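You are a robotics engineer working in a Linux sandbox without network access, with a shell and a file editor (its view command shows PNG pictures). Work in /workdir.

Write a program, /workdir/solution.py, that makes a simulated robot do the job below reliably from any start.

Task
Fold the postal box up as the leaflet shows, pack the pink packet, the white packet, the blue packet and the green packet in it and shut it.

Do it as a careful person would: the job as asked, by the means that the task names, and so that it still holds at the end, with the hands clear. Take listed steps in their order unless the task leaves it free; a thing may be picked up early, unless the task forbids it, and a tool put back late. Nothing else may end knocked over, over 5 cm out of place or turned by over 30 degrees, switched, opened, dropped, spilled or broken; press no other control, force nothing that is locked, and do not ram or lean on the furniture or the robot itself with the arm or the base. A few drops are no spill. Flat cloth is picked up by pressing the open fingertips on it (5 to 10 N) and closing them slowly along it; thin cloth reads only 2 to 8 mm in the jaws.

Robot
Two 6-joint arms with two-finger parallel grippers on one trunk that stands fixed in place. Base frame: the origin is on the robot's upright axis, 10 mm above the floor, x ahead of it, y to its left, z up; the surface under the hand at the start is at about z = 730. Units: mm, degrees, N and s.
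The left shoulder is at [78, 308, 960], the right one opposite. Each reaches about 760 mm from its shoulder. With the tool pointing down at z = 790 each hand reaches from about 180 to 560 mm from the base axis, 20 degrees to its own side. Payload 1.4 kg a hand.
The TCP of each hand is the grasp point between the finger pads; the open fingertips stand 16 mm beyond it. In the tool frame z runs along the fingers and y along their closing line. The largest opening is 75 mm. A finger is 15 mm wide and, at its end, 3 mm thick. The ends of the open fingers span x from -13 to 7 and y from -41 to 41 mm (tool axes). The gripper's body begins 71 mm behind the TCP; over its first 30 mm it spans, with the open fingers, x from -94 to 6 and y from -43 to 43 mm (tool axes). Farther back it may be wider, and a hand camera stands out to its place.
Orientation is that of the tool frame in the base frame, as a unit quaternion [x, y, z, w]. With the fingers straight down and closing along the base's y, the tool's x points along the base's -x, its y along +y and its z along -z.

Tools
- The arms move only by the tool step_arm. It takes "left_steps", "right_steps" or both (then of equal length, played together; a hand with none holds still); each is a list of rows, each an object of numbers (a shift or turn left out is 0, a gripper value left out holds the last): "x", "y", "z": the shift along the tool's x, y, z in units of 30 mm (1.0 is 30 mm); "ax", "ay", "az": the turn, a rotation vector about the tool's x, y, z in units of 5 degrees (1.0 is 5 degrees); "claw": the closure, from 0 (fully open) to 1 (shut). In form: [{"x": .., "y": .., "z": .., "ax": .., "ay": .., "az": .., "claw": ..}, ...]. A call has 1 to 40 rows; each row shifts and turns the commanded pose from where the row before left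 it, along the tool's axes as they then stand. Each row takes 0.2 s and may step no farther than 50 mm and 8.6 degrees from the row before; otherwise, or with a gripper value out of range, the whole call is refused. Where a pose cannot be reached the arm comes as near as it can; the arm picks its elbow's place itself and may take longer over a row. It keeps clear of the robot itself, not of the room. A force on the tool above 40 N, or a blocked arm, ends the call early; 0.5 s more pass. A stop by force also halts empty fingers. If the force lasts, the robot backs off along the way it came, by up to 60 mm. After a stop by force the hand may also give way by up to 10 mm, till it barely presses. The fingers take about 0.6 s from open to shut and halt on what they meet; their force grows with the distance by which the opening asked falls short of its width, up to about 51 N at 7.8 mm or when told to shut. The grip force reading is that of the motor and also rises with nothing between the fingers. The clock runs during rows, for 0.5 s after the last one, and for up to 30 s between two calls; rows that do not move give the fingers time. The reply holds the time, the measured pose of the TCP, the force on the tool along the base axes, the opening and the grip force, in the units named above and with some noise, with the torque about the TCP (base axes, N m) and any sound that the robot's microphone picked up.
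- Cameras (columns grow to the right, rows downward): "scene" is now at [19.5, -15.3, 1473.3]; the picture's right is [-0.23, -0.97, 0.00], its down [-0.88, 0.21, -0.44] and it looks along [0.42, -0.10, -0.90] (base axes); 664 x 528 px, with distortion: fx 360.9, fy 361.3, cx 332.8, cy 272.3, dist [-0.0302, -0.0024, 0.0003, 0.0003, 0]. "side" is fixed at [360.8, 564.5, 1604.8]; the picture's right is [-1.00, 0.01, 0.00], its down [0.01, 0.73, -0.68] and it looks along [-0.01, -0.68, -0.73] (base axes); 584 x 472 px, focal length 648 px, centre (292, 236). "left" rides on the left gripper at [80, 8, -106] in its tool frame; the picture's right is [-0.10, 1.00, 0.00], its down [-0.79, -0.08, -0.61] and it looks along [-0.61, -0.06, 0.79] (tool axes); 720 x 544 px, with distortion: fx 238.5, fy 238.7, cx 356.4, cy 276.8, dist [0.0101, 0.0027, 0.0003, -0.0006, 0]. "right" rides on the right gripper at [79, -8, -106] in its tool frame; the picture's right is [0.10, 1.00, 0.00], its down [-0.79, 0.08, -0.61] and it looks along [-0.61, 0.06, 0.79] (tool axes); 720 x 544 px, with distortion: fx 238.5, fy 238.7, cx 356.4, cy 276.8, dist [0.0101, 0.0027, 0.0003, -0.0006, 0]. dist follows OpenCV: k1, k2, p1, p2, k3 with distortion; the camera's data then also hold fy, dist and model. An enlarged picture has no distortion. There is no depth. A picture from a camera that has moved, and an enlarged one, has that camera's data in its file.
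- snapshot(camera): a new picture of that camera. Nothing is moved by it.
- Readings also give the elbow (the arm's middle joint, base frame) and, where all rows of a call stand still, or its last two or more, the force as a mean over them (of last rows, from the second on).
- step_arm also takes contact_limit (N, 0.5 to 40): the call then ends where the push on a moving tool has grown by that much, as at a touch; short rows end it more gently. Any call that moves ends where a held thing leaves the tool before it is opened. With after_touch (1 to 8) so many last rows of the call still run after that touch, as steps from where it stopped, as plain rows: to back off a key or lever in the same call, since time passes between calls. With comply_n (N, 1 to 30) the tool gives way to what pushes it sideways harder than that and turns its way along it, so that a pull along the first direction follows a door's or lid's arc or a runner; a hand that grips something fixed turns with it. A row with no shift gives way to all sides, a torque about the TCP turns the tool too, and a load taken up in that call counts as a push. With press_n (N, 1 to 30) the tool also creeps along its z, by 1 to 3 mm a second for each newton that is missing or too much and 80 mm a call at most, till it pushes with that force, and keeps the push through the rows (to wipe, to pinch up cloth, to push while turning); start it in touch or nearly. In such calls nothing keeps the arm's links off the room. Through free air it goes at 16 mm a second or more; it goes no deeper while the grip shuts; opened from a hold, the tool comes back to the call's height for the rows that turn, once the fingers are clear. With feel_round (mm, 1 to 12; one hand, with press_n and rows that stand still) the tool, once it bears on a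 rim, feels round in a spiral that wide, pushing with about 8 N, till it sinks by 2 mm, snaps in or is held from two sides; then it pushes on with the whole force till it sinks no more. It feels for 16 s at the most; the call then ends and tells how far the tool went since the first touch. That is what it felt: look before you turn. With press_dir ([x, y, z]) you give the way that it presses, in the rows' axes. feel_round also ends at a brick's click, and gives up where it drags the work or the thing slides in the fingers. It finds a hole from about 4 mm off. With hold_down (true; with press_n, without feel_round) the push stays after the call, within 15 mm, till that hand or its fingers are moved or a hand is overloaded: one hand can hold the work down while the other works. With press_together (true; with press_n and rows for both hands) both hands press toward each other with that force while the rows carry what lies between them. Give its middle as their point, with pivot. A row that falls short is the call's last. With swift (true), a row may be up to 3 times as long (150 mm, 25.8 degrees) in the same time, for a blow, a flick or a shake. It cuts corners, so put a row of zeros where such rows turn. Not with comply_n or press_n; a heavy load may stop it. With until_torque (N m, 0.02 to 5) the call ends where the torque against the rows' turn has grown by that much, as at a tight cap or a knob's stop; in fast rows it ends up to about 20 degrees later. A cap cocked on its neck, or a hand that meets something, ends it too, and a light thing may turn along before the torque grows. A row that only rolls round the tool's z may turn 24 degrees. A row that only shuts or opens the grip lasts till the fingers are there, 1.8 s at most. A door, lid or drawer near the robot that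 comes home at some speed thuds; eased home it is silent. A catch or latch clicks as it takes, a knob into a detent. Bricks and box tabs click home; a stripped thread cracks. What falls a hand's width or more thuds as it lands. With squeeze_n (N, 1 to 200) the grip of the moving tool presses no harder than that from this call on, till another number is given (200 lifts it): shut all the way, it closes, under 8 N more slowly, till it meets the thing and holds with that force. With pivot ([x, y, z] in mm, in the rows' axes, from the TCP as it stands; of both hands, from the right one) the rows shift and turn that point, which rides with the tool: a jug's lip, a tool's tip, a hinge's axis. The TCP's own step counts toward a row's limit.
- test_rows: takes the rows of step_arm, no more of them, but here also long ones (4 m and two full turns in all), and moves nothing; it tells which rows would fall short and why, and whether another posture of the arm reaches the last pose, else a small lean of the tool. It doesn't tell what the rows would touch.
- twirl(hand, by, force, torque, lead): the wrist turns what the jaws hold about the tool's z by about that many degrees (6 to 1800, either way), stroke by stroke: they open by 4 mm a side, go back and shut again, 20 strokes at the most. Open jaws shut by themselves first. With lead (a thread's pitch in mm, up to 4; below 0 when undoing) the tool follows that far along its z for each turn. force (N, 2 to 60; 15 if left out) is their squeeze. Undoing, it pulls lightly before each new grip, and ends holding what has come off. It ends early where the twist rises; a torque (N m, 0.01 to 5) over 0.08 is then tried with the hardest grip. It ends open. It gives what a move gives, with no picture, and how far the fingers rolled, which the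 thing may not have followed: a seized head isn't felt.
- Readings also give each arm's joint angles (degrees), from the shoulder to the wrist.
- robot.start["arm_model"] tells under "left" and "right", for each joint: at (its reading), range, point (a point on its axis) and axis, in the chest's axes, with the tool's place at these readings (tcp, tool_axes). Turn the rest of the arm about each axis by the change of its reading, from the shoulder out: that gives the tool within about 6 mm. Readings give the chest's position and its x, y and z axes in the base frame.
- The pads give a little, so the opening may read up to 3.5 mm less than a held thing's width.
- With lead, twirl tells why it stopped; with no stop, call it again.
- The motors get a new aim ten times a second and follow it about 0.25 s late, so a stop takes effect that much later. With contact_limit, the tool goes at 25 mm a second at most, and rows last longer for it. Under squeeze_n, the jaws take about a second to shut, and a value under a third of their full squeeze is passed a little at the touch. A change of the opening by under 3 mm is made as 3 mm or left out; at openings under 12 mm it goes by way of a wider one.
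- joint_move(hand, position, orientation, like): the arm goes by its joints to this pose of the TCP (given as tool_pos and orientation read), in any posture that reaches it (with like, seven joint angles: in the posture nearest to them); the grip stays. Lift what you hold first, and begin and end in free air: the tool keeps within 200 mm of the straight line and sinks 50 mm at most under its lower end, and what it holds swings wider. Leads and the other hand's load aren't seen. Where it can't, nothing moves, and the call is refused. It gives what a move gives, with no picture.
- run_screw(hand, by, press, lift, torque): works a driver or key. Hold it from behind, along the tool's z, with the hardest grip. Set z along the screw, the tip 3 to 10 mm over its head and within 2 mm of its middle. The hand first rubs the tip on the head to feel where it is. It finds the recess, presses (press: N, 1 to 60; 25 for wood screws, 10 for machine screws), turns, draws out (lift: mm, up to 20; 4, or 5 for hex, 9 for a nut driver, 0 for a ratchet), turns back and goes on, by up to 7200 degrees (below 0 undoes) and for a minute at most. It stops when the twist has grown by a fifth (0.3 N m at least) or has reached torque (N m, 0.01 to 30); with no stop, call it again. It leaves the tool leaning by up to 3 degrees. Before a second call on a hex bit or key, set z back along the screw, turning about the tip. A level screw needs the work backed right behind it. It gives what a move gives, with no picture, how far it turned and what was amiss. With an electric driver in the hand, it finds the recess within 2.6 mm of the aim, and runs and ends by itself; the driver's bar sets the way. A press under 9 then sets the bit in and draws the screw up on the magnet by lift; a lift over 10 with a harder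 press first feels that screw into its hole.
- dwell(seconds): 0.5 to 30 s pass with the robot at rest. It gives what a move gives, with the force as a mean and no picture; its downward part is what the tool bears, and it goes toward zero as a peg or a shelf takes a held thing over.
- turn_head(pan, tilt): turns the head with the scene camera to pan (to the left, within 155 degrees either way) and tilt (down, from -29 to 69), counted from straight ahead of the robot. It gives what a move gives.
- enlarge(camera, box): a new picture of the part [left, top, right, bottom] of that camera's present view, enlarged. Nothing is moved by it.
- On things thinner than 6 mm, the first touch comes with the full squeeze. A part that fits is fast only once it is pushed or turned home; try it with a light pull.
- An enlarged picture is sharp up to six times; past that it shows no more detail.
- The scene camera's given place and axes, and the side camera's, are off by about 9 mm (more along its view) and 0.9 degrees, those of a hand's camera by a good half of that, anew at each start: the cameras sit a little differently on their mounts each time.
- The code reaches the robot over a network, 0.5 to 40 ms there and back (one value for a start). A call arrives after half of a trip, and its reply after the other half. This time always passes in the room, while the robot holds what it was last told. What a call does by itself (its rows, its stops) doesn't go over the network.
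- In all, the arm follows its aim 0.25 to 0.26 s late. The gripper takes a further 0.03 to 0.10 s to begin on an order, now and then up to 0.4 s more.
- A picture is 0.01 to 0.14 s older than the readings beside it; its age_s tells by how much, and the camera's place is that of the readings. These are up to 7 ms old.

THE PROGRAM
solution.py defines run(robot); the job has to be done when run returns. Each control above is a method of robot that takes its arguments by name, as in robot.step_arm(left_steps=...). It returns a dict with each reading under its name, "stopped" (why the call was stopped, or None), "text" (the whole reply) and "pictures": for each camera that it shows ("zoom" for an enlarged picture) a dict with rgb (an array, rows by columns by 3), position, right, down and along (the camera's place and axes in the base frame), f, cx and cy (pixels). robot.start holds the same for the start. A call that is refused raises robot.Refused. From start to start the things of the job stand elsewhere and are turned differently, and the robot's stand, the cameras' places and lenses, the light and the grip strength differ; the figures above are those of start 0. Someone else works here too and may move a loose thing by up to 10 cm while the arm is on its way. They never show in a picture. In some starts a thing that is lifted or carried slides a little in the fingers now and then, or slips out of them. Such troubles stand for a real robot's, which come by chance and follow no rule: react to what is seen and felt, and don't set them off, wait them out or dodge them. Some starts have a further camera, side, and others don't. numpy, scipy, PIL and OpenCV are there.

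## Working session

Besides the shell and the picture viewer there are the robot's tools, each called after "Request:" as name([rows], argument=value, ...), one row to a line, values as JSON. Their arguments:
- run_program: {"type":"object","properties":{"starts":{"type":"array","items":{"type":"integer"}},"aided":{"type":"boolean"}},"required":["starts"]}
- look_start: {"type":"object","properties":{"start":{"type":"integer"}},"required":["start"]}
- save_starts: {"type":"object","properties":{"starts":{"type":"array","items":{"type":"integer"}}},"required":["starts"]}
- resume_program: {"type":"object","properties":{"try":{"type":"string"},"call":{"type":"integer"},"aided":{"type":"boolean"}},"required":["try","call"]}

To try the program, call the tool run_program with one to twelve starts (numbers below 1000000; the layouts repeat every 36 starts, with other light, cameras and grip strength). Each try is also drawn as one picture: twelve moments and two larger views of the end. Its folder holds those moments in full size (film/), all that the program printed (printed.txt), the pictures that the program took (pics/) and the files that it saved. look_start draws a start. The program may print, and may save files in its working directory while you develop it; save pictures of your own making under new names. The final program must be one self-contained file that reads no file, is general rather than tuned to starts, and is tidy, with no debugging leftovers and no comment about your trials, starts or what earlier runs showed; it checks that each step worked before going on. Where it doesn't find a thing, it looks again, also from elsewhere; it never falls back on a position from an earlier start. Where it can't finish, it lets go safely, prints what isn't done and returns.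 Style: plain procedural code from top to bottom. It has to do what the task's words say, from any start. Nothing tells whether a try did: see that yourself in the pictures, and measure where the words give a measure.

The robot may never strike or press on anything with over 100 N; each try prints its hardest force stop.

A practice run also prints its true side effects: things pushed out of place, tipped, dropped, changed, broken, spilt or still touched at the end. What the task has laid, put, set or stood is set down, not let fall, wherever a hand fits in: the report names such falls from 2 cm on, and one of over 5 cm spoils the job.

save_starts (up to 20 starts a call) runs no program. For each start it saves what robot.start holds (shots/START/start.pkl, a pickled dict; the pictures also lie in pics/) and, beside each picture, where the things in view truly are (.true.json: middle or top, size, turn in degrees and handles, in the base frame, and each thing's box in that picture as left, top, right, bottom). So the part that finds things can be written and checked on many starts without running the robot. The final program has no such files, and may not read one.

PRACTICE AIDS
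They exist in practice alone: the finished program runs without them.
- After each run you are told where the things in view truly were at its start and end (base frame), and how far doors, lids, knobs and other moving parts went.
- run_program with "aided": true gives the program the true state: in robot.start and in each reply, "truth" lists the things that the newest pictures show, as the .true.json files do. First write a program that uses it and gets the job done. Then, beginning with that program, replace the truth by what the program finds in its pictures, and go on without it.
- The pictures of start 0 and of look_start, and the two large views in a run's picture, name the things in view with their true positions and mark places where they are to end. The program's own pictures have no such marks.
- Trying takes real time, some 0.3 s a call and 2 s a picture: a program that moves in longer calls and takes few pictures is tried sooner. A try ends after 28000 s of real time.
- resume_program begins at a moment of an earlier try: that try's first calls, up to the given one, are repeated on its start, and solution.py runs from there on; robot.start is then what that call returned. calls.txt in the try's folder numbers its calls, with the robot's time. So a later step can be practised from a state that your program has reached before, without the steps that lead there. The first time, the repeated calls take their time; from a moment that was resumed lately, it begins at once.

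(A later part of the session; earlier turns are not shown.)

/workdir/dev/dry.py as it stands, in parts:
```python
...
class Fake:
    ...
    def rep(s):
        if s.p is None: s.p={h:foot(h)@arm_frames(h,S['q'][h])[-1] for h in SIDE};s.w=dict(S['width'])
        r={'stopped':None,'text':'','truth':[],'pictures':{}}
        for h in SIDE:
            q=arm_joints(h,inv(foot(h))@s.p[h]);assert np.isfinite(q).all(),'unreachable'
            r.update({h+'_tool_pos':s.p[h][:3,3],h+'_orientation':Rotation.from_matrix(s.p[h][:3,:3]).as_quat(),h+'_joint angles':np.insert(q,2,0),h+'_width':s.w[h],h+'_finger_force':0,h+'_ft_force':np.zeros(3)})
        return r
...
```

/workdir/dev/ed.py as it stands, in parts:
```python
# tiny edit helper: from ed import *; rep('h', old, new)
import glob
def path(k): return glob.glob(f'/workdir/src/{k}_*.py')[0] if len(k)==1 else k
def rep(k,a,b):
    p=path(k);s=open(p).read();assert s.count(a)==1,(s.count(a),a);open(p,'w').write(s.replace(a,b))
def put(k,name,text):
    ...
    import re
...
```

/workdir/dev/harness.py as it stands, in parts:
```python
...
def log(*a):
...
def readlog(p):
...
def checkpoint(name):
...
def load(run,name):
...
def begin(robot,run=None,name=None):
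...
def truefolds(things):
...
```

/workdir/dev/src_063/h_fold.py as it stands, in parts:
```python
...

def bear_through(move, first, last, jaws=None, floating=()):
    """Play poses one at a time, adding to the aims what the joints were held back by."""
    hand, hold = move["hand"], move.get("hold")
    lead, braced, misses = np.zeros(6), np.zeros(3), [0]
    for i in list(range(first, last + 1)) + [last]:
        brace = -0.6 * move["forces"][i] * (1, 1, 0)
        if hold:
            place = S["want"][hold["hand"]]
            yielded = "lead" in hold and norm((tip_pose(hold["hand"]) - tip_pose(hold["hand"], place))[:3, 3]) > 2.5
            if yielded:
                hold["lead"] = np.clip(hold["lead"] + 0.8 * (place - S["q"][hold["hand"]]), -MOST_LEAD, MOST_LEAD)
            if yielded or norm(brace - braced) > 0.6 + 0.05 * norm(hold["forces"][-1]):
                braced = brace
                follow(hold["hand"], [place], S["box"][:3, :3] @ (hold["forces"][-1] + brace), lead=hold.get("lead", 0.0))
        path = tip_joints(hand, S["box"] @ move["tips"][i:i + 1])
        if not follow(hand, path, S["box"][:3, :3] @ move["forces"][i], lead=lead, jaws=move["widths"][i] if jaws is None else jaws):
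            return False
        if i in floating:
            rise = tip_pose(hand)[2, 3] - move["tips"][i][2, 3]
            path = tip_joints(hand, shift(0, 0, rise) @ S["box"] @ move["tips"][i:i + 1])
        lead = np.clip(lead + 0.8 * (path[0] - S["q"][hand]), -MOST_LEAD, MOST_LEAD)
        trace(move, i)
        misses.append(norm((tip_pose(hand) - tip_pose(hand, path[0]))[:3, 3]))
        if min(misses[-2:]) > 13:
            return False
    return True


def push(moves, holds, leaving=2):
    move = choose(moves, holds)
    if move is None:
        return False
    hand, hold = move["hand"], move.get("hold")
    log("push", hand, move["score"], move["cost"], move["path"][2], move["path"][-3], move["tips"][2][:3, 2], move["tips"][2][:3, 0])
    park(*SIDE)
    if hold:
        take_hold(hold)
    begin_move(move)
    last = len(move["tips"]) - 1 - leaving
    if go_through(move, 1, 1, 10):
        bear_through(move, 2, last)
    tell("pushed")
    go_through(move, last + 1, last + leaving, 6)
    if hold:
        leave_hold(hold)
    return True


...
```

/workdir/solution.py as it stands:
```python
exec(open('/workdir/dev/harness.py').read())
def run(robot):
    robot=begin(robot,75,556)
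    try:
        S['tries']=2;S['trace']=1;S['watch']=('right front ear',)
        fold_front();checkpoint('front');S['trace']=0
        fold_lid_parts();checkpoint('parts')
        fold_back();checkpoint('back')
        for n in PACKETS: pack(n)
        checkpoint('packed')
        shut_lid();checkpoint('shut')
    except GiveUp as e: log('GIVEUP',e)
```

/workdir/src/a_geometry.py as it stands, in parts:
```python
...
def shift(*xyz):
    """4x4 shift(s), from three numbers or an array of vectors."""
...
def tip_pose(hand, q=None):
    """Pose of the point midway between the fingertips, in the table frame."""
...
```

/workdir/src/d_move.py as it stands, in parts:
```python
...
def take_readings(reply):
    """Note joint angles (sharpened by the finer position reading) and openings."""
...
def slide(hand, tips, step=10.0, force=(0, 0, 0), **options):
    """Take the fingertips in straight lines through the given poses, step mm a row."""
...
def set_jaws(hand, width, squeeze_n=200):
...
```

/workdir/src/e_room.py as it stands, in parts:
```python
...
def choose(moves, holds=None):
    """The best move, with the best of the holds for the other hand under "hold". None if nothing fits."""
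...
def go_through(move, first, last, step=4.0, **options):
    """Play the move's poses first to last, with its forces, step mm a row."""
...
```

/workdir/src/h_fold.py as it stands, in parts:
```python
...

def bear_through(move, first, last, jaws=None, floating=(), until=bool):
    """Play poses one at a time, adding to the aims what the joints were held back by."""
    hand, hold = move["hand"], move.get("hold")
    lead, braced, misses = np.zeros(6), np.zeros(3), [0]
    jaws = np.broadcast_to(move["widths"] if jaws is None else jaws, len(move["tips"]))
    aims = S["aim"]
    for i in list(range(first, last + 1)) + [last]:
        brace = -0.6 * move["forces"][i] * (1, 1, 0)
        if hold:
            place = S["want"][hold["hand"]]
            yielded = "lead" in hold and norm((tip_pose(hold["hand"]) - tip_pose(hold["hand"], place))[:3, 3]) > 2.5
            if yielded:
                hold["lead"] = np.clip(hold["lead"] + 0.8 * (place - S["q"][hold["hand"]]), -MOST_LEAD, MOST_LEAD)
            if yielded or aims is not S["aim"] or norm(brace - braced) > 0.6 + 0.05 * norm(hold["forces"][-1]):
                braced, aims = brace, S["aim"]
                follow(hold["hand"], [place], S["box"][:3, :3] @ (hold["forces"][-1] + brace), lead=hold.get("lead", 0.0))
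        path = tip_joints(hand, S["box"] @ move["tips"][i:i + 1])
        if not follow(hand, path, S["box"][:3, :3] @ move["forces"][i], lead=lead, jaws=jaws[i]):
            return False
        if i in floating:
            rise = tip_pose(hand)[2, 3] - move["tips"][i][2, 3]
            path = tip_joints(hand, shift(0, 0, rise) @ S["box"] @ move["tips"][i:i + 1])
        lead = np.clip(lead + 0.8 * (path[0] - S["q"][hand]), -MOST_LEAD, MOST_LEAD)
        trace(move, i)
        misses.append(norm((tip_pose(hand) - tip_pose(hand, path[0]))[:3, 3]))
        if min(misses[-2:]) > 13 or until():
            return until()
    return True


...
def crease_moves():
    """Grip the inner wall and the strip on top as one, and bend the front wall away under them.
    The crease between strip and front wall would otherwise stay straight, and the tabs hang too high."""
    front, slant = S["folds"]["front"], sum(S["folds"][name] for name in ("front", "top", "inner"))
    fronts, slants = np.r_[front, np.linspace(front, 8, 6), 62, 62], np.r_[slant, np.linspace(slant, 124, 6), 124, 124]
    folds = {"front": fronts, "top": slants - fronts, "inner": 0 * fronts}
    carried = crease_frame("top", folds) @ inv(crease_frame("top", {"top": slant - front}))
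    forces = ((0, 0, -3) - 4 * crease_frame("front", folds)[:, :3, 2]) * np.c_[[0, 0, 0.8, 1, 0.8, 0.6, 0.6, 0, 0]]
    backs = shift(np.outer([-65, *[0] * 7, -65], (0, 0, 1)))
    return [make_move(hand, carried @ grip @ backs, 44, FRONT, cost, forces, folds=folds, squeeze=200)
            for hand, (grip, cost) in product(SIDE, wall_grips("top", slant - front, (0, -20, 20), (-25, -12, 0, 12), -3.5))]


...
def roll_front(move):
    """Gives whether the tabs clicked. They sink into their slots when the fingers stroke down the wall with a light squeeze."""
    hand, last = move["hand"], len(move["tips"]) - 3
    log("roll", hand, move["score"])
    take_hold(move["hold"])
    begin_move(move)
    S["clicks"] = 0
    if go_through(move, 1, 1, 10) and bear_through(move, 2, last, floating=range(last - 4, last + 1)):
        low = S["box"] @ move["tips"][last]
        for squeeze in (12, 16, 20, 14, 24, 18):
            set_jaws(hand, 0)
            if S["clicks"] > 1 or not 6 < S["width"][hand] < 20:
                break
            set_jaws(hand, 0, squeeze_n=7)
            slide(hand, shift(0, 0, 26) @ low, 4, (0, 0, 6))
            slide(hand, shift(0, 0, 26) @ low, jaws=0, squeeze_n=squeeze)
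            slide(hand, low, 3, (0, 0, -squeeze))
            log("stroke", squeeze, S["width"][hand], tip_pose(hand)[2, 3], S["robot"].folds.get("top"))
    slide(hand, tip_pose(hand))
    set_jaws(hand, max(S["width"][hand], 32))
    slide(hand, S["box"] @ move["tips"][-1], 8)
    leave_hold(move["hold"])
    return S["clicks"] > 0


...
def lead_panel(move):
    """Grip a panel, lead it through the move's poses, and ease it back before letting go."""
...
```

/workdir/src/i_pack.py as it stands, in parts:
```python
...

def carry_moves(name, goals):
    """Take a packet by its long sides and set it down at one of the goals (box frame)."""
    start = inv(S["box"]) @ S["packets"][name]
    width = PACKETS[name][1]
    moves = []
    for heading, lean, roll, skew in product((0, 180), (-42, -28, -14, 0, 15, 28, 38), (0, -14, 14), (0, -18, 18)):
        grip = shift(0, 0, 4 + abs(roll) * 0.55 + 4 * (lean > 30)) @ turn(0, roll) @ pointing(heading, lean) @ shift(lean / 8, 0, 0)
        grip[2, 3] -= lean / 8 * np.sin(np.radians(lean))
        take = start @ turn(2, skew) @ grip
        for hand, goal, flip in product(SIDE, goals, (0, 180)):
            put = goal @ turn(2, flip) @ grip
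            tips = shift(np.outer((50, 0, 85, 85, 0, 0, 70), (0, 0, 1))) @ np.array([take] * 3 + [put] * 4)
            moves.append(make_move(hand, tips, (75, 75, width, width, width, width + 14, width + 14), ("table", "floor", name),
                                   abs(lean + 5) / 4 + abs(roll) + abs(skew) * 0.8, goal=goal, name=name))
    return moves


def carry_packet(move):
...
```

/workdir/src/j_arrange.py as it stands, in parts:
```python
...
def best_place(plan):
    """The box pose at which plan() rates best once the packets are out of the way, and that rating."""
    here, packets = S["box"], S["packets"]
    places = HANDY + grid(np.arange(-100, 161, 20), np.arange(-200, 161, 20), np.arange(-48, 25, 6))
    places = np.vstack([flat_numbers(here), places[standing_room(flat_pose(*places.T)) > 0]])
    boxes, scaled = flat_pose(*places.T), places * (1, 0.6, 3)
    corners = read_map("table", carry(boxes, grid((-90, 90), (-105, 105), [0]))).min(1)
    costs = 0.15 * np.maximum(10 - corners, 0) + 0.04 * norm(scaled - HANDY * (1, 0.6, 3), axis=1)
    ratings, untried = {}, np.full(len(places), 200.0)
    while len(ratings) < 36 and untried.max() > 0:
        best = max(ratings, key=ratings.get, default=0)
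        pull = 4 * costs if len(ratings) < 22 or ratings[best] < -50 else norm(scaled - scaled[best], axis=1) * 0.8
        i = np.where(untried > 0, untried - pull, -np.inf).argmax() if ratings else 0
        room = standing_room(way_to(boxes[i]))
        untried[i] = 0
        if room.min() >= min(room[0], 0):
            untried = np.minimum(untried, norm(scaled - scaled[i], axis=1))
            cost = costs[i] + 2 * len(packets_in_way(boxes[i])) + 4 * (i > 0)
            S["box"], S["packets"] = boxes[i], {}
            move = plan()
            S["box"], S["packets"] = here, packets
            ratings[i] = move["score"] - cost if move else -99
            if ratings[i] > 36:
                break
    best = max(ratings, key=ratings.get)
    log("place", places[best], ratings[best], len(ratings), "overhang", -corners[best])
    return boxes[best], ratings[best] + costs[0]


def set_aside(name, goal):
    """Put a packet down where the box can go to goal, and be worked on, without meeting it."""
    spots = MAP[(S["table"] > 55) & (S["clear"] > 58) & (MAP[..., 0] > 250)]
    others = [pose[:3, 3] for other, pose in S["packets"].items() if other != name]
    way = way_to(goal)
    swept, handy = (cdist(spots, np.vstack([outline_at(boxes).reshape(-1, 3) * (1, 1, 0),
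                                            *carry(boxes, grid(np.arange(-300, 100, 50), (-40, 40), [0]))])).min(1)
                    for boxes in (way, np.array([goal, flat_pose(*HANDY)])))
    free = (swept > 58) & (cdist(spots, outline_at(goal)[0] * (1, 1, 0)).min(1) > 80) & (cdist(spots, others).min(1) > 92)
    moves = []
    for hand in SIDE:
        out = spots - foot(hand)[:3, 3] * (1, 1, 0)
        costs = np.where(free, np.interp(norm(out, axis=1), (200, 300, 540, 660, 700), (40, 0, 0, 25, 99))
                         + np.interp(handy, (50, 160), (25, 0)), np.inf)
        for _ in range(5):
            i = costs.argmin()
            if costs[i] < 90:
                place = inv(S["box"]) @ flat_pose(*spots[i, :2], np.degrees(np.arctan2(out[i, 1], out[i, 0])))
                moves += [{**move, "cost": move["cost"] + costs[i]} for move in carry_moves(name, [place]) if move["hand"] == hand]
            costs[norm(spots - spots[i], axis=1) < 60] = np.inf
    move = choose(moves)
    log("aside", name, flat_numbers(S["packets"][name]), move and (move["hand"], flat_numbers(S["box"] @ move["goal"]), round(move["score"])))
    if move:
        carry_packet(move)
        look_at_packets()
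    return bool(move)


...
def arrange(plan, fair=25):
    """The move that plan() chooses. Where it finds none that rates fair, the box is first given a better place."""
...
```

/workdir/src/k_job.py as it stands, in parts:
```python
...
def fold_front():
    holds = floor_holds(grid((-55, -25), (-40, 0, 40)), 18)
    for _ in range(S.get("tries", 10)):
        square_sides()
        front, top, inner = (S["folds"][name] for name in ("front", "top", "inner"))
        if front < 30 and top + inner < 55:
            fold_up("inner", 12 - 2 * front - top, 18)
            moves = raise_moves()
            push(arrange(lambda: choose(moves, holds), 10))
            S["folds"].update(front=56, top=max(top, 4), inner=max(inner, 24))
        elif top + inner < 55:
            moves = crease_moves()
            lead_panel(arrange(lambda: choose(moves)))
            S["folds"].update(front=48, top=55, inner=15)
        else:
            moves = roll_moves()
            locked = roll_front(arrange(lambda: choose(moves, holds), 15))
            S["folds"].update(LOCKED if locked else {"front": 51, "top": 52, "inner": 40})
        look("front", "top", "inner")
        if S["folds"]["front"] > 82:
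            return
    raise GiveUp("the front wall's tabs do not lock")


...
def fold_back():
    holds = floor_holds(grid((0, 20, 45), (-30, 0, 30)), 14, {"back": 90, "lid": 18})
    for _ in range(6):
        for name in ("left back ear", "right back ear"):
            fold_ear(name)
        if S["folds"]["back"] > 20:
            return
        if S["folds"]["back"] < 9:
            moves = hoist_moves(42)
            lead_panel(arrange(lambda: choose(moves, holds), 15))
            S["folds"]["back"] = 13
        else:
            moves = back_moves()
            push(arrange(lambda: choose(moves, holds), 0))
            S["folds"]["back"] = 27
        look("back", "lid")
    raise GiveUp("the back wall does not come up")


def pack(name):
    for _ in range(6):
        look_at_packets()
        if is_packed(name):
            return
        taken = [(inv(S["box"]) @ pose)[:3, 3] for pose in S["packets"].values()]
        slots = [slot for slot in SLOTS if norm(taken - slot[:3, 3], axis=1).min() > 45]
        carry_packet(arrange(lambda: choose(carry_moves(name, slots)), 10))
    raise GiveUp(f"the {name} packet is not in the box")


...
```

```bash
cd /workdir/dev && python3 - <<'E'
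from ed import *
rep('i','''def carry_moves(name, goals):
    """Take a packet by its long sides and set it down at one of the goals (box frame)."""
    start = inv(S["box"]) @ S["packets"][name]''','''def carry_moves(name, pose, goals):
    """Take the packet at pose by its long sides and set it down at one of the goals (box frame)."""
    start = inv(S["box"]) @ pose''')
rep('j','carry_moves(name, [place])','carry_moves(name, S["packets"][name], [place])')
rep('k','''        carry_packet(arrange(lambda: choose(carry_moves(name, slots)), 10))''','''        pose = S["packets"][name]
        carry_packet(arrange(lambda: choose(carry_moves(name, pose, slots)), -10))''')
rep('j','np.where(untried > 0, untried - pull, -np.inf)','np.where(untried > 0, np.minimum(untried, 50 + 8 * len(ratings)) - pull, -np.inf)')
E
cd ..;  time python3 dev/dry.py 39000 | grep -v -e nan -e land | cut -c1-100 | tail -32
```

```text
[556] lead left 51.1
[572] roll left 42.1
[601] CHECKPOINT front
[601] lift right 58.1
[616] lift right 58.1
[631] nip right 58.1
[650] place [590. 170.  42.] 41.4 7 overhang -142.1
[650] aside pink [571.9 338.   -1.5] ('left', array([610. , 390. ,   9.3]), 33)
[660] aside green [681.6 254.9 116.1] ('left', array([680. , 330. ,   2.8]), -33)
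[670] tow [400.7  47.4  73. ] ('left', array([590., 170.,  42.]), 50) []
[679] lift right 58.0
[694] lift right 58.0
[709] nip right 58.1
[728] nip right 58.1
[747] lift right 54.1
[762] lift right 56.3
[777] nip right 56.3
[796] nip left 59.8
[815] CHECKPOINT parts
[815] lead right 19.2
[840] push right 2.7
[863] CHECKPOINT back
[893] place [590. 170.  42.] -99 36 overhang -142.1
[893] GIVEUP the arms find no room for the next step
 dry time 5.9
real	0m6.348s
user	0m6.222s
sys	0m0.326s
```

```bash
cd /workdir/dev && python3 - <<'E'
from ed import *
rep('j','np.where(untried > 0, np.minimum(untried, 50 + 8 * len(ratings)) - pull, -np.inf)','np.where(untried > 0, untried - pull, -np.inf)')
E
cd ..;  time python3 dev/dry.py 39000 | grep -v -e nan -e land | cut -c1-100 | tail -8
```

```text
[820] push right 3.3
[843] CHECKPOINT back
[863] place [410.  30.  78.] 52.8 2 overhang -76.2
[863] tow [570.  70.  36.] ('left', array([410.,  30.,  78.]), 22) []
[892] CHECKPOINT packed
[892] shut right 43.6
[951] CHECKPOINT shut
 dry time 5.9
real	0m6.369s
user	0m5.977s
sys	0m0.596s
```

Request:
resume_program(try="075_start25", call=556, aided=true)

```text
start 25: the program ran to its end; ended at 1171 s after 45 calls; force stops 0; side effects: none; picture: runs/082_start25/film.png
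truly, at the start (base frame, mm): postal box middle [399.0, -1.0, 736.0], turned 151.0 degrees; packet middle [579.0, 335.0, 748.0], turned -2.0 degrees; postal box inside top [398.0, -2.0, 738.0], turned 151.0 degrees; packet middle [517.0, 255.0, 744.0], turned 3.0 degrees; packet middle [587.0, 162.0, 745.0], turned -153.0 degrees; packet middle [694.0, 255.0, 749.0], turned -61.0 degrees; postal box back wall middle [344.0, -103.0, 736.0], turned to -0.0 degrees (shut 90.0, open 0.0); postal box right back ear middle [229.0, -40.0, 736.0], turned to 0.0 degrees (shut 90.0, open 0.0); postal box lid middle [291.0, -200.0, 736.0], turned to 0.0 degrees (shut 90.0, open 0.0); postal box right side middle [284.0, 61.0, 736.0], turned to 0.0 degrees (shut 90.0, open 0.0); postal box right lid wing middle [183.0, -145.0, 736.0], turned to 0.0 degrees (shut 90.0, open 0.0); postal box left back ear middle [459.0, -164.0, 736.0], turned to 0.0 degrees (shut 90.0, open 0.0); postal box left side middle [514.0, -63.0, 736.0], turned to 0.0 degrees (shut 90.0, open 0.0); postal box right front ear middle [340.0, 165.0, 736.0], turned to -0.0 degrees (shut 90.0, open 0.0); postal box left lid wing middle [395.0, -260.0, 736.0], turned to 0.0 degrees (shut 90.0, open 0.0); postal box front wall middle [454.0, 101.0, 736.0], turned to -0.0 degrees (shut 90.0, open 0.0)
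truly, at the end (base frame, mm): postal box middle [404.0, 6.0, 736.0], turned 167.0 degrees; packet middle [579.0, 335.0, 748.0], turned -2.0 degrees; postal box inside top [403.0, 4.0, 738.0], turned 167.0 degrees; packet middle [483.0, 356.0, 744.0], turned 10.0 degrees; packet middle [535.0, 438.0, 745.0], turned -161.0 degrees; packet middle [694.0, 255.0, 749.0], turned -61.0 degrees; plywood divider middle [93.0, -647.0, 793.0], turned -127.0 degrees; plywood divider middle [71.0, -677.0, 793.0], turned -127.0 degrees; postal box lid flap middle [326.0, -318.0, 736.0], turned to 0.1 degrees (shut 90.0, open 0.0); plywood divider middle [48.0, -708.0, 793.0], turned -127.0 degrees; plywood divider middle [25.0, -738.0, 793.0], turned -127.0 degrees; divider holder middle [48.0, -708.0, 747.0], turned -127.0 degrees; postal box lid middle [351.0, -215.0, 736.0], turned to 0.0 degrees (shut 90.0, open 0.0); postal box right lid wing middle [233.0, -190.0, 736.0], turned to 0.3 degrees (shut 90.0, open 0.0)
truly, parts that move: postal box back wall turns from 90 (shut) to 0 (open) degrees: -0 at the start, -0.1 to 4.1 on the way, -0 at the end; postal box right back ear turns from 90 (shut) to 0 (open) degrees: 0 at the start, 0 to 85.8 on the way, 85.4 at the end; postal box lid turns from 90 (shut) to 0 (open) degrees: 0 at the start, 0 to 0 on the way, 0 at the end; postal box right side turns from 90 (shut) to 0 (open) degrees: 0 at the start, 0 to 90.8 on the way, 62.5 at the end; postal box right lid wing turns from 90 (shut) to 0 (open) degrees: 0 at the start, 0 to 0.3 on the way, 0.3 at the end; postal box left back ear turns from 90 (shut) to 0 (open) degrees: 0 at the start, 0 to 82.6 on the way, 82.3 at the end; postal box left side turns from 90 (shut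) to 0 (open) degrees: 0 at the start, 0 to 90 on the way, 64.3 at the end; postal box right front ear turns from 90 (shut) to 0 (open) degrees: -0 at the start, -0 to 150.6 on the way, 86.1 at the end
```

```bash
cd /workdir && dev/o 110 | sed 's/ | box.*//; s/ err \[[^]]*\]//' | grep -v -E "^\[[0-9]+\] (lift|nip)"
```

```text
/workdir/runs/082_start25
[556] lead left 51.1
[560] 1 front 47/47 top 25/1 inner 0/24 RFE 82 | err 1 -3 -2 | F 0 -0 2 w 44 0
[561] 1 front 47/47 top 25/1 inner 0/24 RFE 82 | err -2 4 -2 | F 0 0 1 w 44 0
[563] 2 front 39/73 top 44/4 inner 0/4 RFE 84 | err -14 2 12 | F 3 -2 -16 w 3 54
[564] 3 front 32/80 top 62/7 inner 0/3 RFE 87 | err -21 2 19 | F 8 -5 -24 w 3 54
[569] look [400.  26.  74.] 0.96 0.90 front 55/55 top 1/1 inner 18/18
[578] look [394.  28.  75.] 0.91 0.92 LS 81/81
[587] look [395.  29.  75.] 0.91 0.89 RS 79/79
[587] lead left 51.1
[591] 1 front 55/54 top 19/1 inner 0/17 RFE 85 | err 0 -3 0 | F 0 -0 -0 w 44 0
[592] 1 front 55/54 top 19/1 inner 0/17 RFE 85 | err -0 4 -3 | F 0 0 0 w 44 0
[594] 2 front 45/78 top 38/2 inner 0/3 RFE 86 | err -7 1 10 | F 3 -2 -12 w 2 54
[595] 3 front 36/85 top 58/4 inner 0/3 RFE 88 | err -16 -0 16 | F 6 -4 -19 w 3 54
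[596] 4 front 27/93 top 77/6 inner 0/3 RFE 103 | err -23 -3 23 | F 10 -8 -24 w 3 54
[601] look [394.  10.  76.] 0.96 0.87 front 58/58 top 2/2 inner 15/15
[601] GIVEUP the front wall's tabs do not lock
```

```bash
cd /workdir/dev && python3 - <<'E'
from ed import *
rep('h','folds=folds, squeeze=200)','folds=folds, squeeze=34)')
rep('h','(-25, -12, 0, 12), -3.5))]','(-25, -12, 0, 12), 0))]')
rep('h','((0, 0, -3) - 4 * crease','((0, 0, -4) - 6 * crease')
rep('k','''            lead_panel(arrange(lambda: choose(moves)))''','''            lead_panel(arrange(lambda: choose(moves, holds), 15))''')
E
cd ..;  time python3 dev/dry.py 39000 | grep -v -e nan -e land | cut -c1-100 | tail -2
```

```text
[961] CHECKPOINT shut
 dry time 6.3
real	0m6.750s
user	0m6.413s
sys	0m0.528s
```

Request:
resume_program(try="075_start25", call=556, aided=true)

```text
start 25: the program ran to its end; ended at 1941 s after 465 calls; force stops 0; side effects: none; picture: runs/083_start25/film.png
truly, at the start (base frame, mm): postal box middle [399.0, -1.0, 736.0], turned 151.0 degrees; packet middle [579.0, 335.0, 748.0], turned -2.0 degrees; postal box inside top [398.0, -2.0, 738.0], turned 151.0 degrees; packet middle [517.0, 255.0, 744.0], turned 3.0 degrees; packet middle [587.0, 162.0, 745.0], turned -153.0 degrees; packet middle [694.0, 255.0, 749.0], turned -61.0 degrees; postal box back wall middle [344.0, -103.0, 736.0], turned to -0.0 degrees (shut 90.0, open 0.0); postal box right back ear middle [229.0, -40.0, 736.0], turned to 0.0 degrees (shut 90.0, open 0.0); postal box lid middle [291.0, -200.0, 736.0], turned to 0.0 degrees (shut 90.0, open 0.0); postal box right side middle [284.0, 61.0, 736.0], turned to 0.0 degrees (shut 90.0, open 0.0); postal box right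 lid wing middle [183.0, -145.0, 736.0], turned to 0.0 degrees (shut 90.0, open 0.0); postal box left back ear middle [459.0, -164.0, 736.0], turned to 0.0 degrees (shut 90.0, open 0.0); postal box left side middle [514.0, -63.0, 736.0], turned to 0.0 degrees (shut 90.0, open 0.0); postal box right front ear middle [340.0, 165.0, 736.0], turned to -0.0 degrees (shut 90.0, open 0.0); postal box left lid wing middle [395.0, -260.0, 736.0], turned to 0.0 degrees (shut 90.0, open 0.0); postal box front wall middle [454.0, 101.0, 736.0], turned to -0.0 degrees (shut 90.0, open 0.0)
truly, at the end (base frame, mm): postal box middle [520.0, 177.0, 736.0], turned 144.0 degrees; packet middle [492.0, 225.0, 751.0], turned -34.0 degrees; postal box inside top [519.0, 176.0, 738.0], turned 144.0 degrees; packet middle [450.0, 166.0, 747.0], turned -33.0 degrees; packet middle [561.0, 168.0, 748.0], turned 144.0 degrees; packet middle [694.0, 255.0, 749.0], turned -61.0 degrees; plywood divider middle [93.0, -647.0, 793.0], turned -127.0 degrees; plywood divider middle [71.0, -677.0, 793.0], turned -127.0 degrees; plywood divider middle [48.0, -708.0, 793.0], turned -127.0 degrees; plywood divider middle [25.0, -738.0, 793.0], turned -127.0 degrees; divider holder middle [48.0, -708.0, 747.0], turned -127.0 degrees; postal box right side middle [433.0, 239.0, 760.0], turned to 88.5 degrees (shut 90.0, open 0.0); postal box right front ear middle [508.0, 294.0, 761.0], turned to 89.6 degrees (shut 90.0, open 0.0)
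truly, parts that move: postal box back wall turns from 90 (shut) to 0 (open) degrees: -0 at the start, -0.1 to 90.5 on the way, 29.9 at the end; postal box right back ear turns from 90 (shut) to 0 (open) degrees: 0 at the start, 0 to 90 on the way, 86.1 at the end; postal box lid turns from 90 (shut) to 0 (open) degrees: 0 at the start, -1.5 to 14.6 on the way, -1.5 at the end; postal box right side turns from 90 (shut) to 0 (open) degrees: 0 at the start, 0 to 90.9 on the way, 88.5 at the end; postal box right lid wing turns from 90 (shut) to 0 (open) degrees: 0 at the start, 0 to 171.6 on the way, 88.4 at the end; postal box left back ear turns from 90 (shut) to 0 (open) degrees: 0 at the start, 0 to 83.2 on the way, 83 at the end; postal box left side turns from 90 (shut) to 0 (open) degrees: 0 at the start, 0 to 90.1 on the way, 88.5 at the end; postal box right front ear turns from 90 (shut) to 0 (open) degrees: -0 at the start, -0 to 110.1 on the way, 89.6 at the end
```

```bash
cd /workdir && dev/o 110 | sed 's/ | box.*//; s/ err \[[^]]*\]//' | grep -v -E "^\[[0-9]+\] (lift|nip)"
```

```text
/workdir/runs/083_start25
[556] lead left 21.5
[564] 1 front 47/47 top 25/1 inner 0/24 RFE 82 | err 0 -1 -2 | F 0 1 2 w 44 0
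[565] 1 front 47/47 top 25/1 inner 0/24 RFE 82 | err -1 1 -2 | F 1 1 2 w 44 0
[568] 2 front 39/50 top 44/24 inner 0/11 RFE 82 | err -2 2 4 | F 3 -3 -13 w 4 34
[569] 3 front 32/13 top 62/67 inner 0/17 RFE 82 | err 9 3 -11 | F 2 1 -7 w 3 32
[570] 4 front 24/16 top 80/72 inner 0/18 RFE 82 | err 3 2 -2 | F -0 2 -2 w 3 32
[571] 5 front 16/14 top 98/84 inner 0/18 RFE 82 | err -0 2 2 | F -1 -0 -3 w 3 32
[573] 6 front 8/9 top 116/95 inner 0/21 RFE 82 | err -2 1 5 | F -1 -2 -5 w 3 32
[574] 6 front 8/8 top 116/96 inner 0/22 RFE 82 | err 0 1 4 | F 1 -3 -7 w 3 33
[582] look [401.  47.  73.] 0.96 0.84 front 35/35 top 51/51 inner 19/19
[582] roll left 42.1
[589] 2 front 50/48 top 51/53 inner 19/20 RFE 82 | err -2 1 -5 | F -1 -0 1 w 44 0
[590] 3 front 63/55 top 51/56 inner 19/21 RFE 82 | err -2 0 1 | F -1 -1 0 w 44 0
[591] 4 front 75/63 top 51/58 inner 19/22 RFE 82 | err 1 0 0 | F -3 -1 -1 w 44 0
[593] 5 front 81/80 top 45/49 inner 20/21 RFE 89 | err 1 -0 2 | F -4 -1 -2 w 44 1
[594] 6 front 82/81 top 48/49 inner 21/21 RFE 92 | err 0 -0 1 | F -4 -1 -2 w 44 0
[595] 7 front 83/89 top 58/52 inner 27/26 RFE 104 | err -3 0 2 | F -2 -1 -5 w 42 1
[596] 8 front 84/92 top 64/60 inner 38/32 RFE 110 | err -3 0 1 | F 0 0 -8 w 42 0
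[598] 9 front 85/91 top 70/59 inner 50/38 RFE 110 | err -3 1 9 | F 1 -2 -19 w 37 1
[599] 10 front 87/88 top 85/97 inner 52/54 RFE 90 | err 1 8 -16 | F 2 -0 -9 w 33 2
[600] 11 front 90/89 top 90/97 inner 66/62 RFE 90 | err 2 7 -4 | F -0 -2 -2 w 26 3
[601] 12 front 90/89 top 90/80 inner 80/87 RFE 90 | err 1 7 -0 | F -0 -4 -7 w 18 16
[602] 13 front 90/90 top 90/70 inner 90/105 RFE 90 | err 1 7 0 | F 1 -5 -10 w 12 18
[603] 13 front 90/90 top 90/70 inner 90/107 RFE 90 | err -1 7 0 | F 0 -6 -10 w 11 13
[608] stroke 12 8.6 12.2 71.0
[613] stroke 16 8.6 12.1 71.1
[618] stroke 20 8.6 11.6 71.3
[623] stroke 14 8.6 11.7 71.6
[628] stroke 24 8.6 10.3 72.2
[633] stroke 18 8.6 11.2 73.5
[641] look [400.  50.  74.] 0.97 0.96 front 90/90 top 74/74 inner 105/105
[641] CHECKPOINT front
[659] look [400.  49.  73.] 0.97 0.96 flap 3/3
[679] look [402.  54.  74.] 0.97 0.95 flap 16/16
[699] look [402.  56.  74.] 0.97 0.96 flap 33/33
[719] look [402.  56.  74.] 0.97 0.96 flap 59/59
[719] place [510. 170.  54.] 36.4 24 overhang -94.3
[720] aside white [479.3 362.   10.7] ('left', array([ 260. , -310. ,  -71.8]), -25)
[732] tow [401.8  55.7  73.6] ('left', array([510., 170.,  54.]), 57) []
[742] look [513. 167.  54.] 0.93 0.96 RS 90/90
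[760] look [512. 168.  55.] 0.93 0.96 RW 1/1
[778] look [514. 168.  55.] 0.92 0.96 RW 1/1
[796] look [512. 169.  55.] 0.93 0.97 RW 18/18
[814] look [512. 170.  56.] 0.93 0.95 RW 34/34
[834] look [511. 171.  55.] 0.91 0.91 RW 68/68
[856] look [512. 170.  56.] 0.93 0.96 RW 89/89
[874] look [512. 171.  55.] 0.93 0.96 LW 19/19
[892] look [505. 180.  54.] 0.93 0.96 LW 35/35
[914] look [505. 180.  54.] 0.93 0.96 LW 69/69
[934] look [505. 179.  55.] 0.93 0.92 LW 95/95
[934] CHECKPOINT parts
[934] lead right 34.9
[960] look [504. 179.  54.] 0.98 0.89 back 13/13 lid -1/-1
[960] push right 12.2
[983] look [505. 179.  55.] 0.97 0.80 back 30/30 lid -1/-1
[983] CHECKPOINT back
[1021] place [504.9 179.1  54.6] -99 36 overhang -86.0
[1021] GIVEUP the arms find no room for the next step
```

```bash
cd /workdir && cat > dev/t.py <<'E'
exec(open('/workdir/dev/harness.py').read())
load((66,25),'cal');load(83,582)
for r,a,b in ((81,622,630),(83,602,614),(83,632,637)):
  for n,c,k,x in readlog(r):
    f=truefolds(x.get('truth') or []);v=[f.get(a,np.nan) for a in ('front','top','inner')]
    if a<n<b:
        take_readings(x);T=inv(S['box'])@tip_pose('left')
        print(n,k.get('squeeze_n'),*v,'w',x['left_width'],round(x['left_finger_force']),'F',(S['box'][:3,:3].T@x['left_ft_force']).round(),T[:3,3].round(),(T[:3,1]*57).round())
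E
python3 dev/t.py
```

```text
623 200 89.8 69.6 108.9 w 9.4 51 F [1. 2. 9.] [76. -9. 20.] [57. -1. -1.]
624 7 89.7 76.0 104.3 w 9.4 8 F [ 0. -1.  6.] [77. -9. 20.] [57. -1. -0.]
625 None 89.7 76.3 103.6 w 9.8 11 F [ 0. -1. -9.] [77. -8. 31.] [57. -1.  0.]
626 None 89.7 76.4 103.6 w 9.8 11 F [ 0. -2. -6.] [76. -8. 31.] [57. -1.  0.]
627 12 89.7 76.4 103.6 w 9.8 11 F [-1. -1. -6.] [76. -8. 31.] [57. -1.  0.]
628 None 89.7 77.9 102.5 w 9.4 9 F [-2. -8.  1.] [79. -7. 21.] [57. -1.  0.]
629 None 89.6 80.6 99.8 w 9.6 10 F [ 3.  4. 13.] [77. -6. 16.] [57. -1.  1.]
603 None 89.7 70.0 106.9 w 10.9 13 F [1. 3. 8.] [88.  1. 13.] [57. -0.  0.]
604 200 90.0 70.3 109.8 w 8.6 37 F [1. 2. 7.] [89.  1. 13.] [57. -0.  1.]
605 7 90.0 70.3 109.8 w 8.6 36 F [1. 3. 8.] [89.  1. 13.] [57. -0.  1.]
606 None 90.0 68.8 111.2 w 8.8 37 F [ -2.  -0. -11.] [90. -1. 25.] [57. -1.  1.]
607 12 90.0 69.0 111.1 w 8.8 37 F [-2. -7. -7.] [90.  0. 24.] [57. -1.  2.]
608 None 90.3 71.0 109.2 w 8.6 37 F [-1.  6. 16.] [91.  4. 12.] [57. -0.  1.]
609 200 90.2 71.0 109.2 w 8.6 36 F [ 1.  8. 17.] [91.  4. 12.] [57. -0.  1.]
610 7 90.2 71.0 109.2 w 8.6 36 F [ 2.  5. 17.] [91.  4. 12.] [57. -0.  1.]
611 None 90.0 68.9 111.1 w 8.8 38 F [ -2.   0. -11.] [91. -0. 25.] [57. -1.  1.]
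612 16 90.0 69.1 111.0 w 8.7 37 F [-2. -8. -8.] [91.  1. 22.] [57. -1.  1.]
613 None 90.1 71.1 109.0 w 8.6 37 F [ 1. -0. 19.] [91.  4. 12.] [57. -0.  1.]
633 None 90.0 73.5 106.7 w 8.6 37 F [ 2.  5. 23.] [91.  5. 11.] [57. -0.  1.]
634 None 90.0 73.6 106.7 w 8.6 37 F [0. 4. 4.] [92.  4. 13.] [57. -0.  1.]
635 200 89.7 73.8 105.0 w 31.6 0 F [1. 0. 2.] [93.  5. 10.] [57. -0.  1.]
636 None 89.6 74.1 104.8 w 31.6 0 F [ 1. -1. -3.] [ 90.  -7. 110.] [57.  0.  0.]
```

```bash
cd /workdir/dev && python3 - <<'E'
from ed import *
rep('h','''        for squeeze in (12, 16, 20, 14, 24, 18):''','''        for squeeze in (11, 15, 8, 19, 13, 24, 37, 37):''')
rep('h','''            set_jaws(hand, 0, squeeze_n=7)
            slide(hand, shift(0, 0, 26) @ low, 4, (0, 0, 6))
            slide(hand, shift(0, 0, 26) @ low, jaws=0, squeeze_n=squeeze)
            slide(hand, low, 3, (0, 0, -squeeze))
            log("stroke", squeeze, S["width"][hand],''','''            set_jaws(hand, S["width"][hand] + 1.6 - squeeze / 6.5)
            slide(hand, shift(0, 0, 24) @ low, 4, (0, 0, 0.6 * squeeze))
            slide(hand, low, 3, (0, 0, -min(squeeze, 24)))
            log("stroke", squeeze, S["reply"][hand + "_finger_force"], S["width"][hand],''')
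E
cd ..; cat > solution.py <<'E'
exec(open('/workdir/dev/harness.py').read())
def run(robot):
    robot=begin(robot,83,582)
    try:
        S['tries']=1
        fold_front();checkpoint('front');S['trace']=0
    except GiveUp as e: log('GIVEUP',e)
E
python3 dev/dry.py 100
```

```text
[582] roll left 42.1
[611] CHECKPOINT front
 dry time 0.8
```

Request:
resume_program(try="083_start25", call=582, aided=true)

```text
start 25: the program ran to its end; ended at 1180 s after 29 calls; force stops 0; side effects: none; picture: runs/084_start25/film.png
truly, at the start (base frame, mm): postal box middle [399.0, -1.0, 736.0], turned 151.0 degrees; packet middle [579.0, 335.0, 748.0], turned -2.0 degrees; postal box inside top [398.0, -2.0, 738.0], turned 151.0 degrees; packet middle [517.0, 255.0, 744.0], turned 3.0 degrees; packet middle [587.0, 162.0, 745.0], turned -153.0 degrees; packet middle [694.0, 255.0, 749.0], turned -61.0 degrees; postal box back wall middle [344.0, -103.0, 736.0], turned to -0.0 degrees (shut 90.0, open 0.0); postal box right back ear middle [229.0, -40.0, 736.0], turned to 0.0 degrees (shut 90.0, open 0.0); postal box lid middle [291.0, -200.0, 736.0], turned to 0.0 degrees (shut 90.0, open 0.0); postal box right side middle [284.0, 61.0, 736.0], turned to 0.0 degrees (shut 90.0, open 0.0); postal box right lid wing middle [183.0, -145.0, 736.0], turned to 0.0 degrees (shut 90.0, open 0.0); postal box left back ear middle [459.0, -164.0, 736.0], turned to 0.0 degrees (shut 90.0, open 0.0); postal box left side middle [514.0, -63.0, 736.0], turned to 0.0 degrees (shut 90.0, open 0.0); postal box right front ear middle [340.0, 165.0, 736.0], turned to -0.0 degrees (shut 90.0, open 0.0); postal box left lid wing middle [395.0, -260.0, 736.0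], turned to 0.0 degrees (shut 90.0, open 0.0); postal box front wall middle [454.0, 101.0, 736.0], turned to -0.0 degrees (shut 90.0, open 0.0)
truly, at the end (base frame, mm): postal box middle [411.0, 44.0, 736.0], turned 163.0 degrees; packet middle [579.0, 335.0, 748.0], turned -2.0 degrees; postal box inside top [410.0, 42.0, 738.0], turned 163.0 degrees; packet middle [483.0, 356.0, 744.0], turned 10.0 degrees; packet middle [535.0, 438.0, 745.0], turned -161.0 degrees; packet middle [694.0, 255.0, 749.0], turned -61.0 degrees; plywood divider middle [93.0, -647.0, 793.0], turned -127.0 degrees; plywood divider middle [71.0, -677.0, 793.0], turned -127.0 degrees; postal box lid flap middle [316.0, -275.0, 736.0], turned to 0.1 degrees (shut 90.0, open 0.0); plywood divider middle [48.0, -708.0, 793.0], turned -127.0 degrees; plywood divider middle [25.0, -738.0, 793.0], turned -127.0 degrees; divider holder middle [48.0, -708.0, 747.0], turned -127.0 degrees
truly, parts that move: postal box back wall turns from 90 (shut) to 0 (open) degrees: -0 at the start, -0 to -0 on the way, 0 at the end; postal box right back ear turns from 90 (shut) to 0 (open) degrees: 0 at the start, 0 to 85.8 on the way, 85.8 at the end; postal box lid turns from 90 (shut) to 0 (open) degrees: 0 at the start, 0 to 0 on the way, -0 at the end; postal box right side turns from 90 (shut) to 0 (open) degrees: 0 at the start, 0 to 90 on the way, 82.3 at the end; postal box right lid wing turns from 90 (shut) to 0 (open) degrees: 0 at the start, 0 to 0 on the way, 0 at the end; postal box left back ear turns from 90 (shut) to 0 (open) degrees: 0 at the start, 0 to 82.6 on the way, 82.6 at the end; postal box left side turns from 90 (shut) to 0 (open) degrees: 0 at the start, 0 to 90 on the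 way, 82.5 at the end; postal box right front ear turns from 90 (shut) to 0 (open) degrees: -0 at the start, -0 to 109.6 on the way, 83.4 at the end
```

```bash
cd /workdir && dev/o 110 | sed 's/ | box.*//; s/ err \[[^]]*\]//' | grep -v -E "^\[[0-9]+\] (lift|nip)"
```

```text
/workdir/runs/084_start25
[582] roll left 42.1
[611] look [401.  48.  73.] 0.96 0.86 front 51/51 top 50/50 inner 61/61
[611] GIVEUP the front wall's tabs do not lock
```

```bash
cd /workdir && sed -i 's/for r,a,b in .*/for r,a,b in ((84,595,607),):/; s/(T\[:3,1\]\*57).round())/x["stopped"])/' dev/t.py && python3 dev/t.py
```

```text
596 None 91.5 59.0 33.2 w 38.7 1 F [ 1. -1.  6.] [76. -6. 49.] None
597 None 91.4 60.0 32.3 w 38.7 1 F [ 1. -1.  5.] [76. -6. 49.] None
598 None 91.2 57.8 38.9 w 35.9 1 F [ 1.  3. 16.] [76. -6. 49.] None
599 None 90.5 80.8 50.2 w 31.9 0 F [ 0. -1. 10.] [79. -5. 35.] None
600 None 88.7 96.5 62.5 w 26.3 6 F [0. 5. 4.] [83.  5.  6.] None
601 None 89.1 73.1 98.5 w 16.1 3 F [ 0. 10. -0.] [87.  4.  7.] None
602 None 89.8 69.6 108.8 w 10.4 4 F [1. 2. 0.] [ 90. -21.  10.] None
603 None 89.8 69.6 108.8 w 10.4 4 F [-0. -8.  0.] [ 87. -20.  10.] None
604 None 89.8 69.6 108.8 w 10.4 3 F [2. 8. 2.] [ 88. -21.  10.] None
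605 200 89.8 69.6 108.8 w 32.4 0 F [0. 1. 1.] [ 88. -22.  10.] None
606 None 89.8 69.6 108.5 w 32.4 0 F [-0.  5. -2.] [ 89.  -8. 113.] None
```

```bash
cd /workdir/dev && python3 - <<'E'
from ed import *
rep('h','floating=(), until=bool):','floating=()):')
rep('h','''        if min(misses[-2:]) > 13 or until():
            return until()''','''        if min(misses[-2:]) > 13 and i not in floating:
            return False''')
rep('h','''    if go_through(move, 1, 1, 10) and bear_through(move, 2, last, floating=range(last - 4, last + 1)):
''','''    if go_through(move, 1, 1, 10):
        bear_through(move, 2, last, floating=range(last - 4, last + 1))
''')
E
cd ..; python3 dev/dry.py 100
```

```text
[582] roll left 42.1
[611] CHECKPOINT front
 dry time 0.8
```

Request:
resume_program(try="083_start25", call=582, aided=true)

```text
start 25: the program ran to its end; ended at 1248 s after 65 calls; force stops 1, the hardest at 50 N; side effects: none; picture: runs/085_start25/film.png
truly, at the start (base frame, mm): postal box middle [399.0, -1.0, 736.0], turned 151.0 degrees; packet middle [579.0, 335.0, 748.0], turned -2.0 degrees; postal box inside top [398.0, -2.0, 738.0], turned 151.0 degrees; packet middle [517.0, 255.0, 744.0], turned 3.0 degrees; packet middle [587.0, 162.0, 745.0], turned -153.0 degrees; packet middle [694.0, 255.0, 749.0], turned -61.0 degrees; postal box back wall middle [344.0, -103.0, 736.0], turned to -0.0 degrees (shut 90.0, open 0.0); postal box right back ear middle [229.0, -40.0, 736.0], turned to 0.0 degrees (shut 90.0, open 0.0); postal box lid middle [291.0, -200.0, 736.0], turned to 0.0 degrees (shut 90.0, open 0.0); postal box right side middle [284.0, 61.0, 736.0], turned to 0.0 degrees (shut 90.0, open 0.0); postal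 box right lid wing middle [183.0, -145.0, 736.0], turned to 0.0 degrees (shut 90.0, open 0.0); postal box left back ear middle [459.0, -164.0, 736.0], turned to 0.0 degrees (shut 90.0, open 0.0); postal box left side middle [514.0, -63.0, 736.0], turned to 0.0 degrees (shut 90.0, open 0.0); postal box right front ear middle [340.0, 165.0, 736.0], turned to -0.0 degrees (shut 90.0, open 0.0); postal box left lid wing middle [395.0, -260.0, 736.0], turned to 0.0 degrees (shut 90.0, open 0.0); postal box front wall middle [454.0, 101.0, 736.0], turned to -0.0 degrees (shut 90.0, open 0.0)
truly, at the end (base frame, mm): postal box middle [411.0, 57.0, 736.0], turned 166.0 degrees; packet middle [579.0, 335.0, 748.0], turned -2.0 degrees; postal box inside top [411.0, 55.0, 738.0], turned 166.0 degrees; packet middle [483.0, 356.0, 744.0], turned 10.0 degrees; packet middle [535.0, 438.0, 745.0], turned -161.0 degrees; packet middle [694.0, 255.0, 749.0], turned -61.0 degrees; plywood divider middle [93.0, -647.0, 793.0], turned -127.0 degrees; plywood divider middle [71.0, -677.0, 793.0], turned -127.0 degrees; plywood divider middle [48.0, -708.0, 793.0], turned -127.0 degrees; postal box lid flap middle [331.0, -266.0, 736.0], turned to 0.2 degrees (shut 90.0, open 0.0); plywood divider middle [25.0, -738.0, 793.0], turned -127.0 degrees; divider holder middle [48.0, -708.0, 747.0], turned -127.0 degrees
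truly, parts that move: postal box back wall turns from 90 (shut) to 0 (open) degrees: -0 at the start, -0.2 to 8.2 on the way, 0 at the end; postal box right back ear turns from 90 (shut) to 0 (open) degrees: 0 at the start, 0 to 85.8 on the way, 85.6 at the end; postal box lid turns from 90 (shut) to 0 (open) degrees: 0 at the start, 0 to 0 on the way, -0 at the end; postal box right side turns from 90 (shut) to 0 (open) degrees: 0 at the start, 0 to 89.9 on the way, 83.9 at the end; postal box right lid wing turns from 90 (shut) to 0 (open) degrees: 0 at the start, 0 to 0 on the way, 0 at the end; postal box left back ear turns from 90 (shut) to 0 (open) degrees: 0 at the start, 0 to 82.6 on the way, 82.4 at the end; postal box left side turns from 90 (shut) to 0 (open) degrees: 0 at the start, 0 to 89.9 on the way, 83.9 at the end; postal box right front ear turns from 90 (shut) to 0 (open) degrees: -0 at the start, -0 to 109.6 on the way, 83.4 at the end
```

```bash
cd /workdir && dev/o 110 | sed 's/ | box.*//; s/ err \[[^]]*\]//' | grep -v -E "^\[[0-9]+\] (lift|nip)"
```

```text
/workdir/runs/085_start25
[582] roll left 42.1
[602] STOPPED stopped in row 3 (left hand): the held thing left the tool
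[609] stroke 11 22.8 8.8 11.2 71.9
[613] stroke 15 23.4 8.8 11.0 72.5
[617] stroke 8 0.0 12.9 29.2 73.0
[621] stroke 19 14.8 9.0 29.2 70.3
[625] stroke 13 11.2 9.6 30.2 69.4
[629] stroke 24 23.5 8.8 29.0 72.1
[633] stroke 37 31.8 8.8 28.3 71.8
[637] stroke 37 31.5 8.8 27.6 71.0
[647] look [401.  61.  76.] 0.93 0.86 front 52/52 top 49/49 inner 64/64
[647] GIVEUP the front wall's tabs do not lock
```

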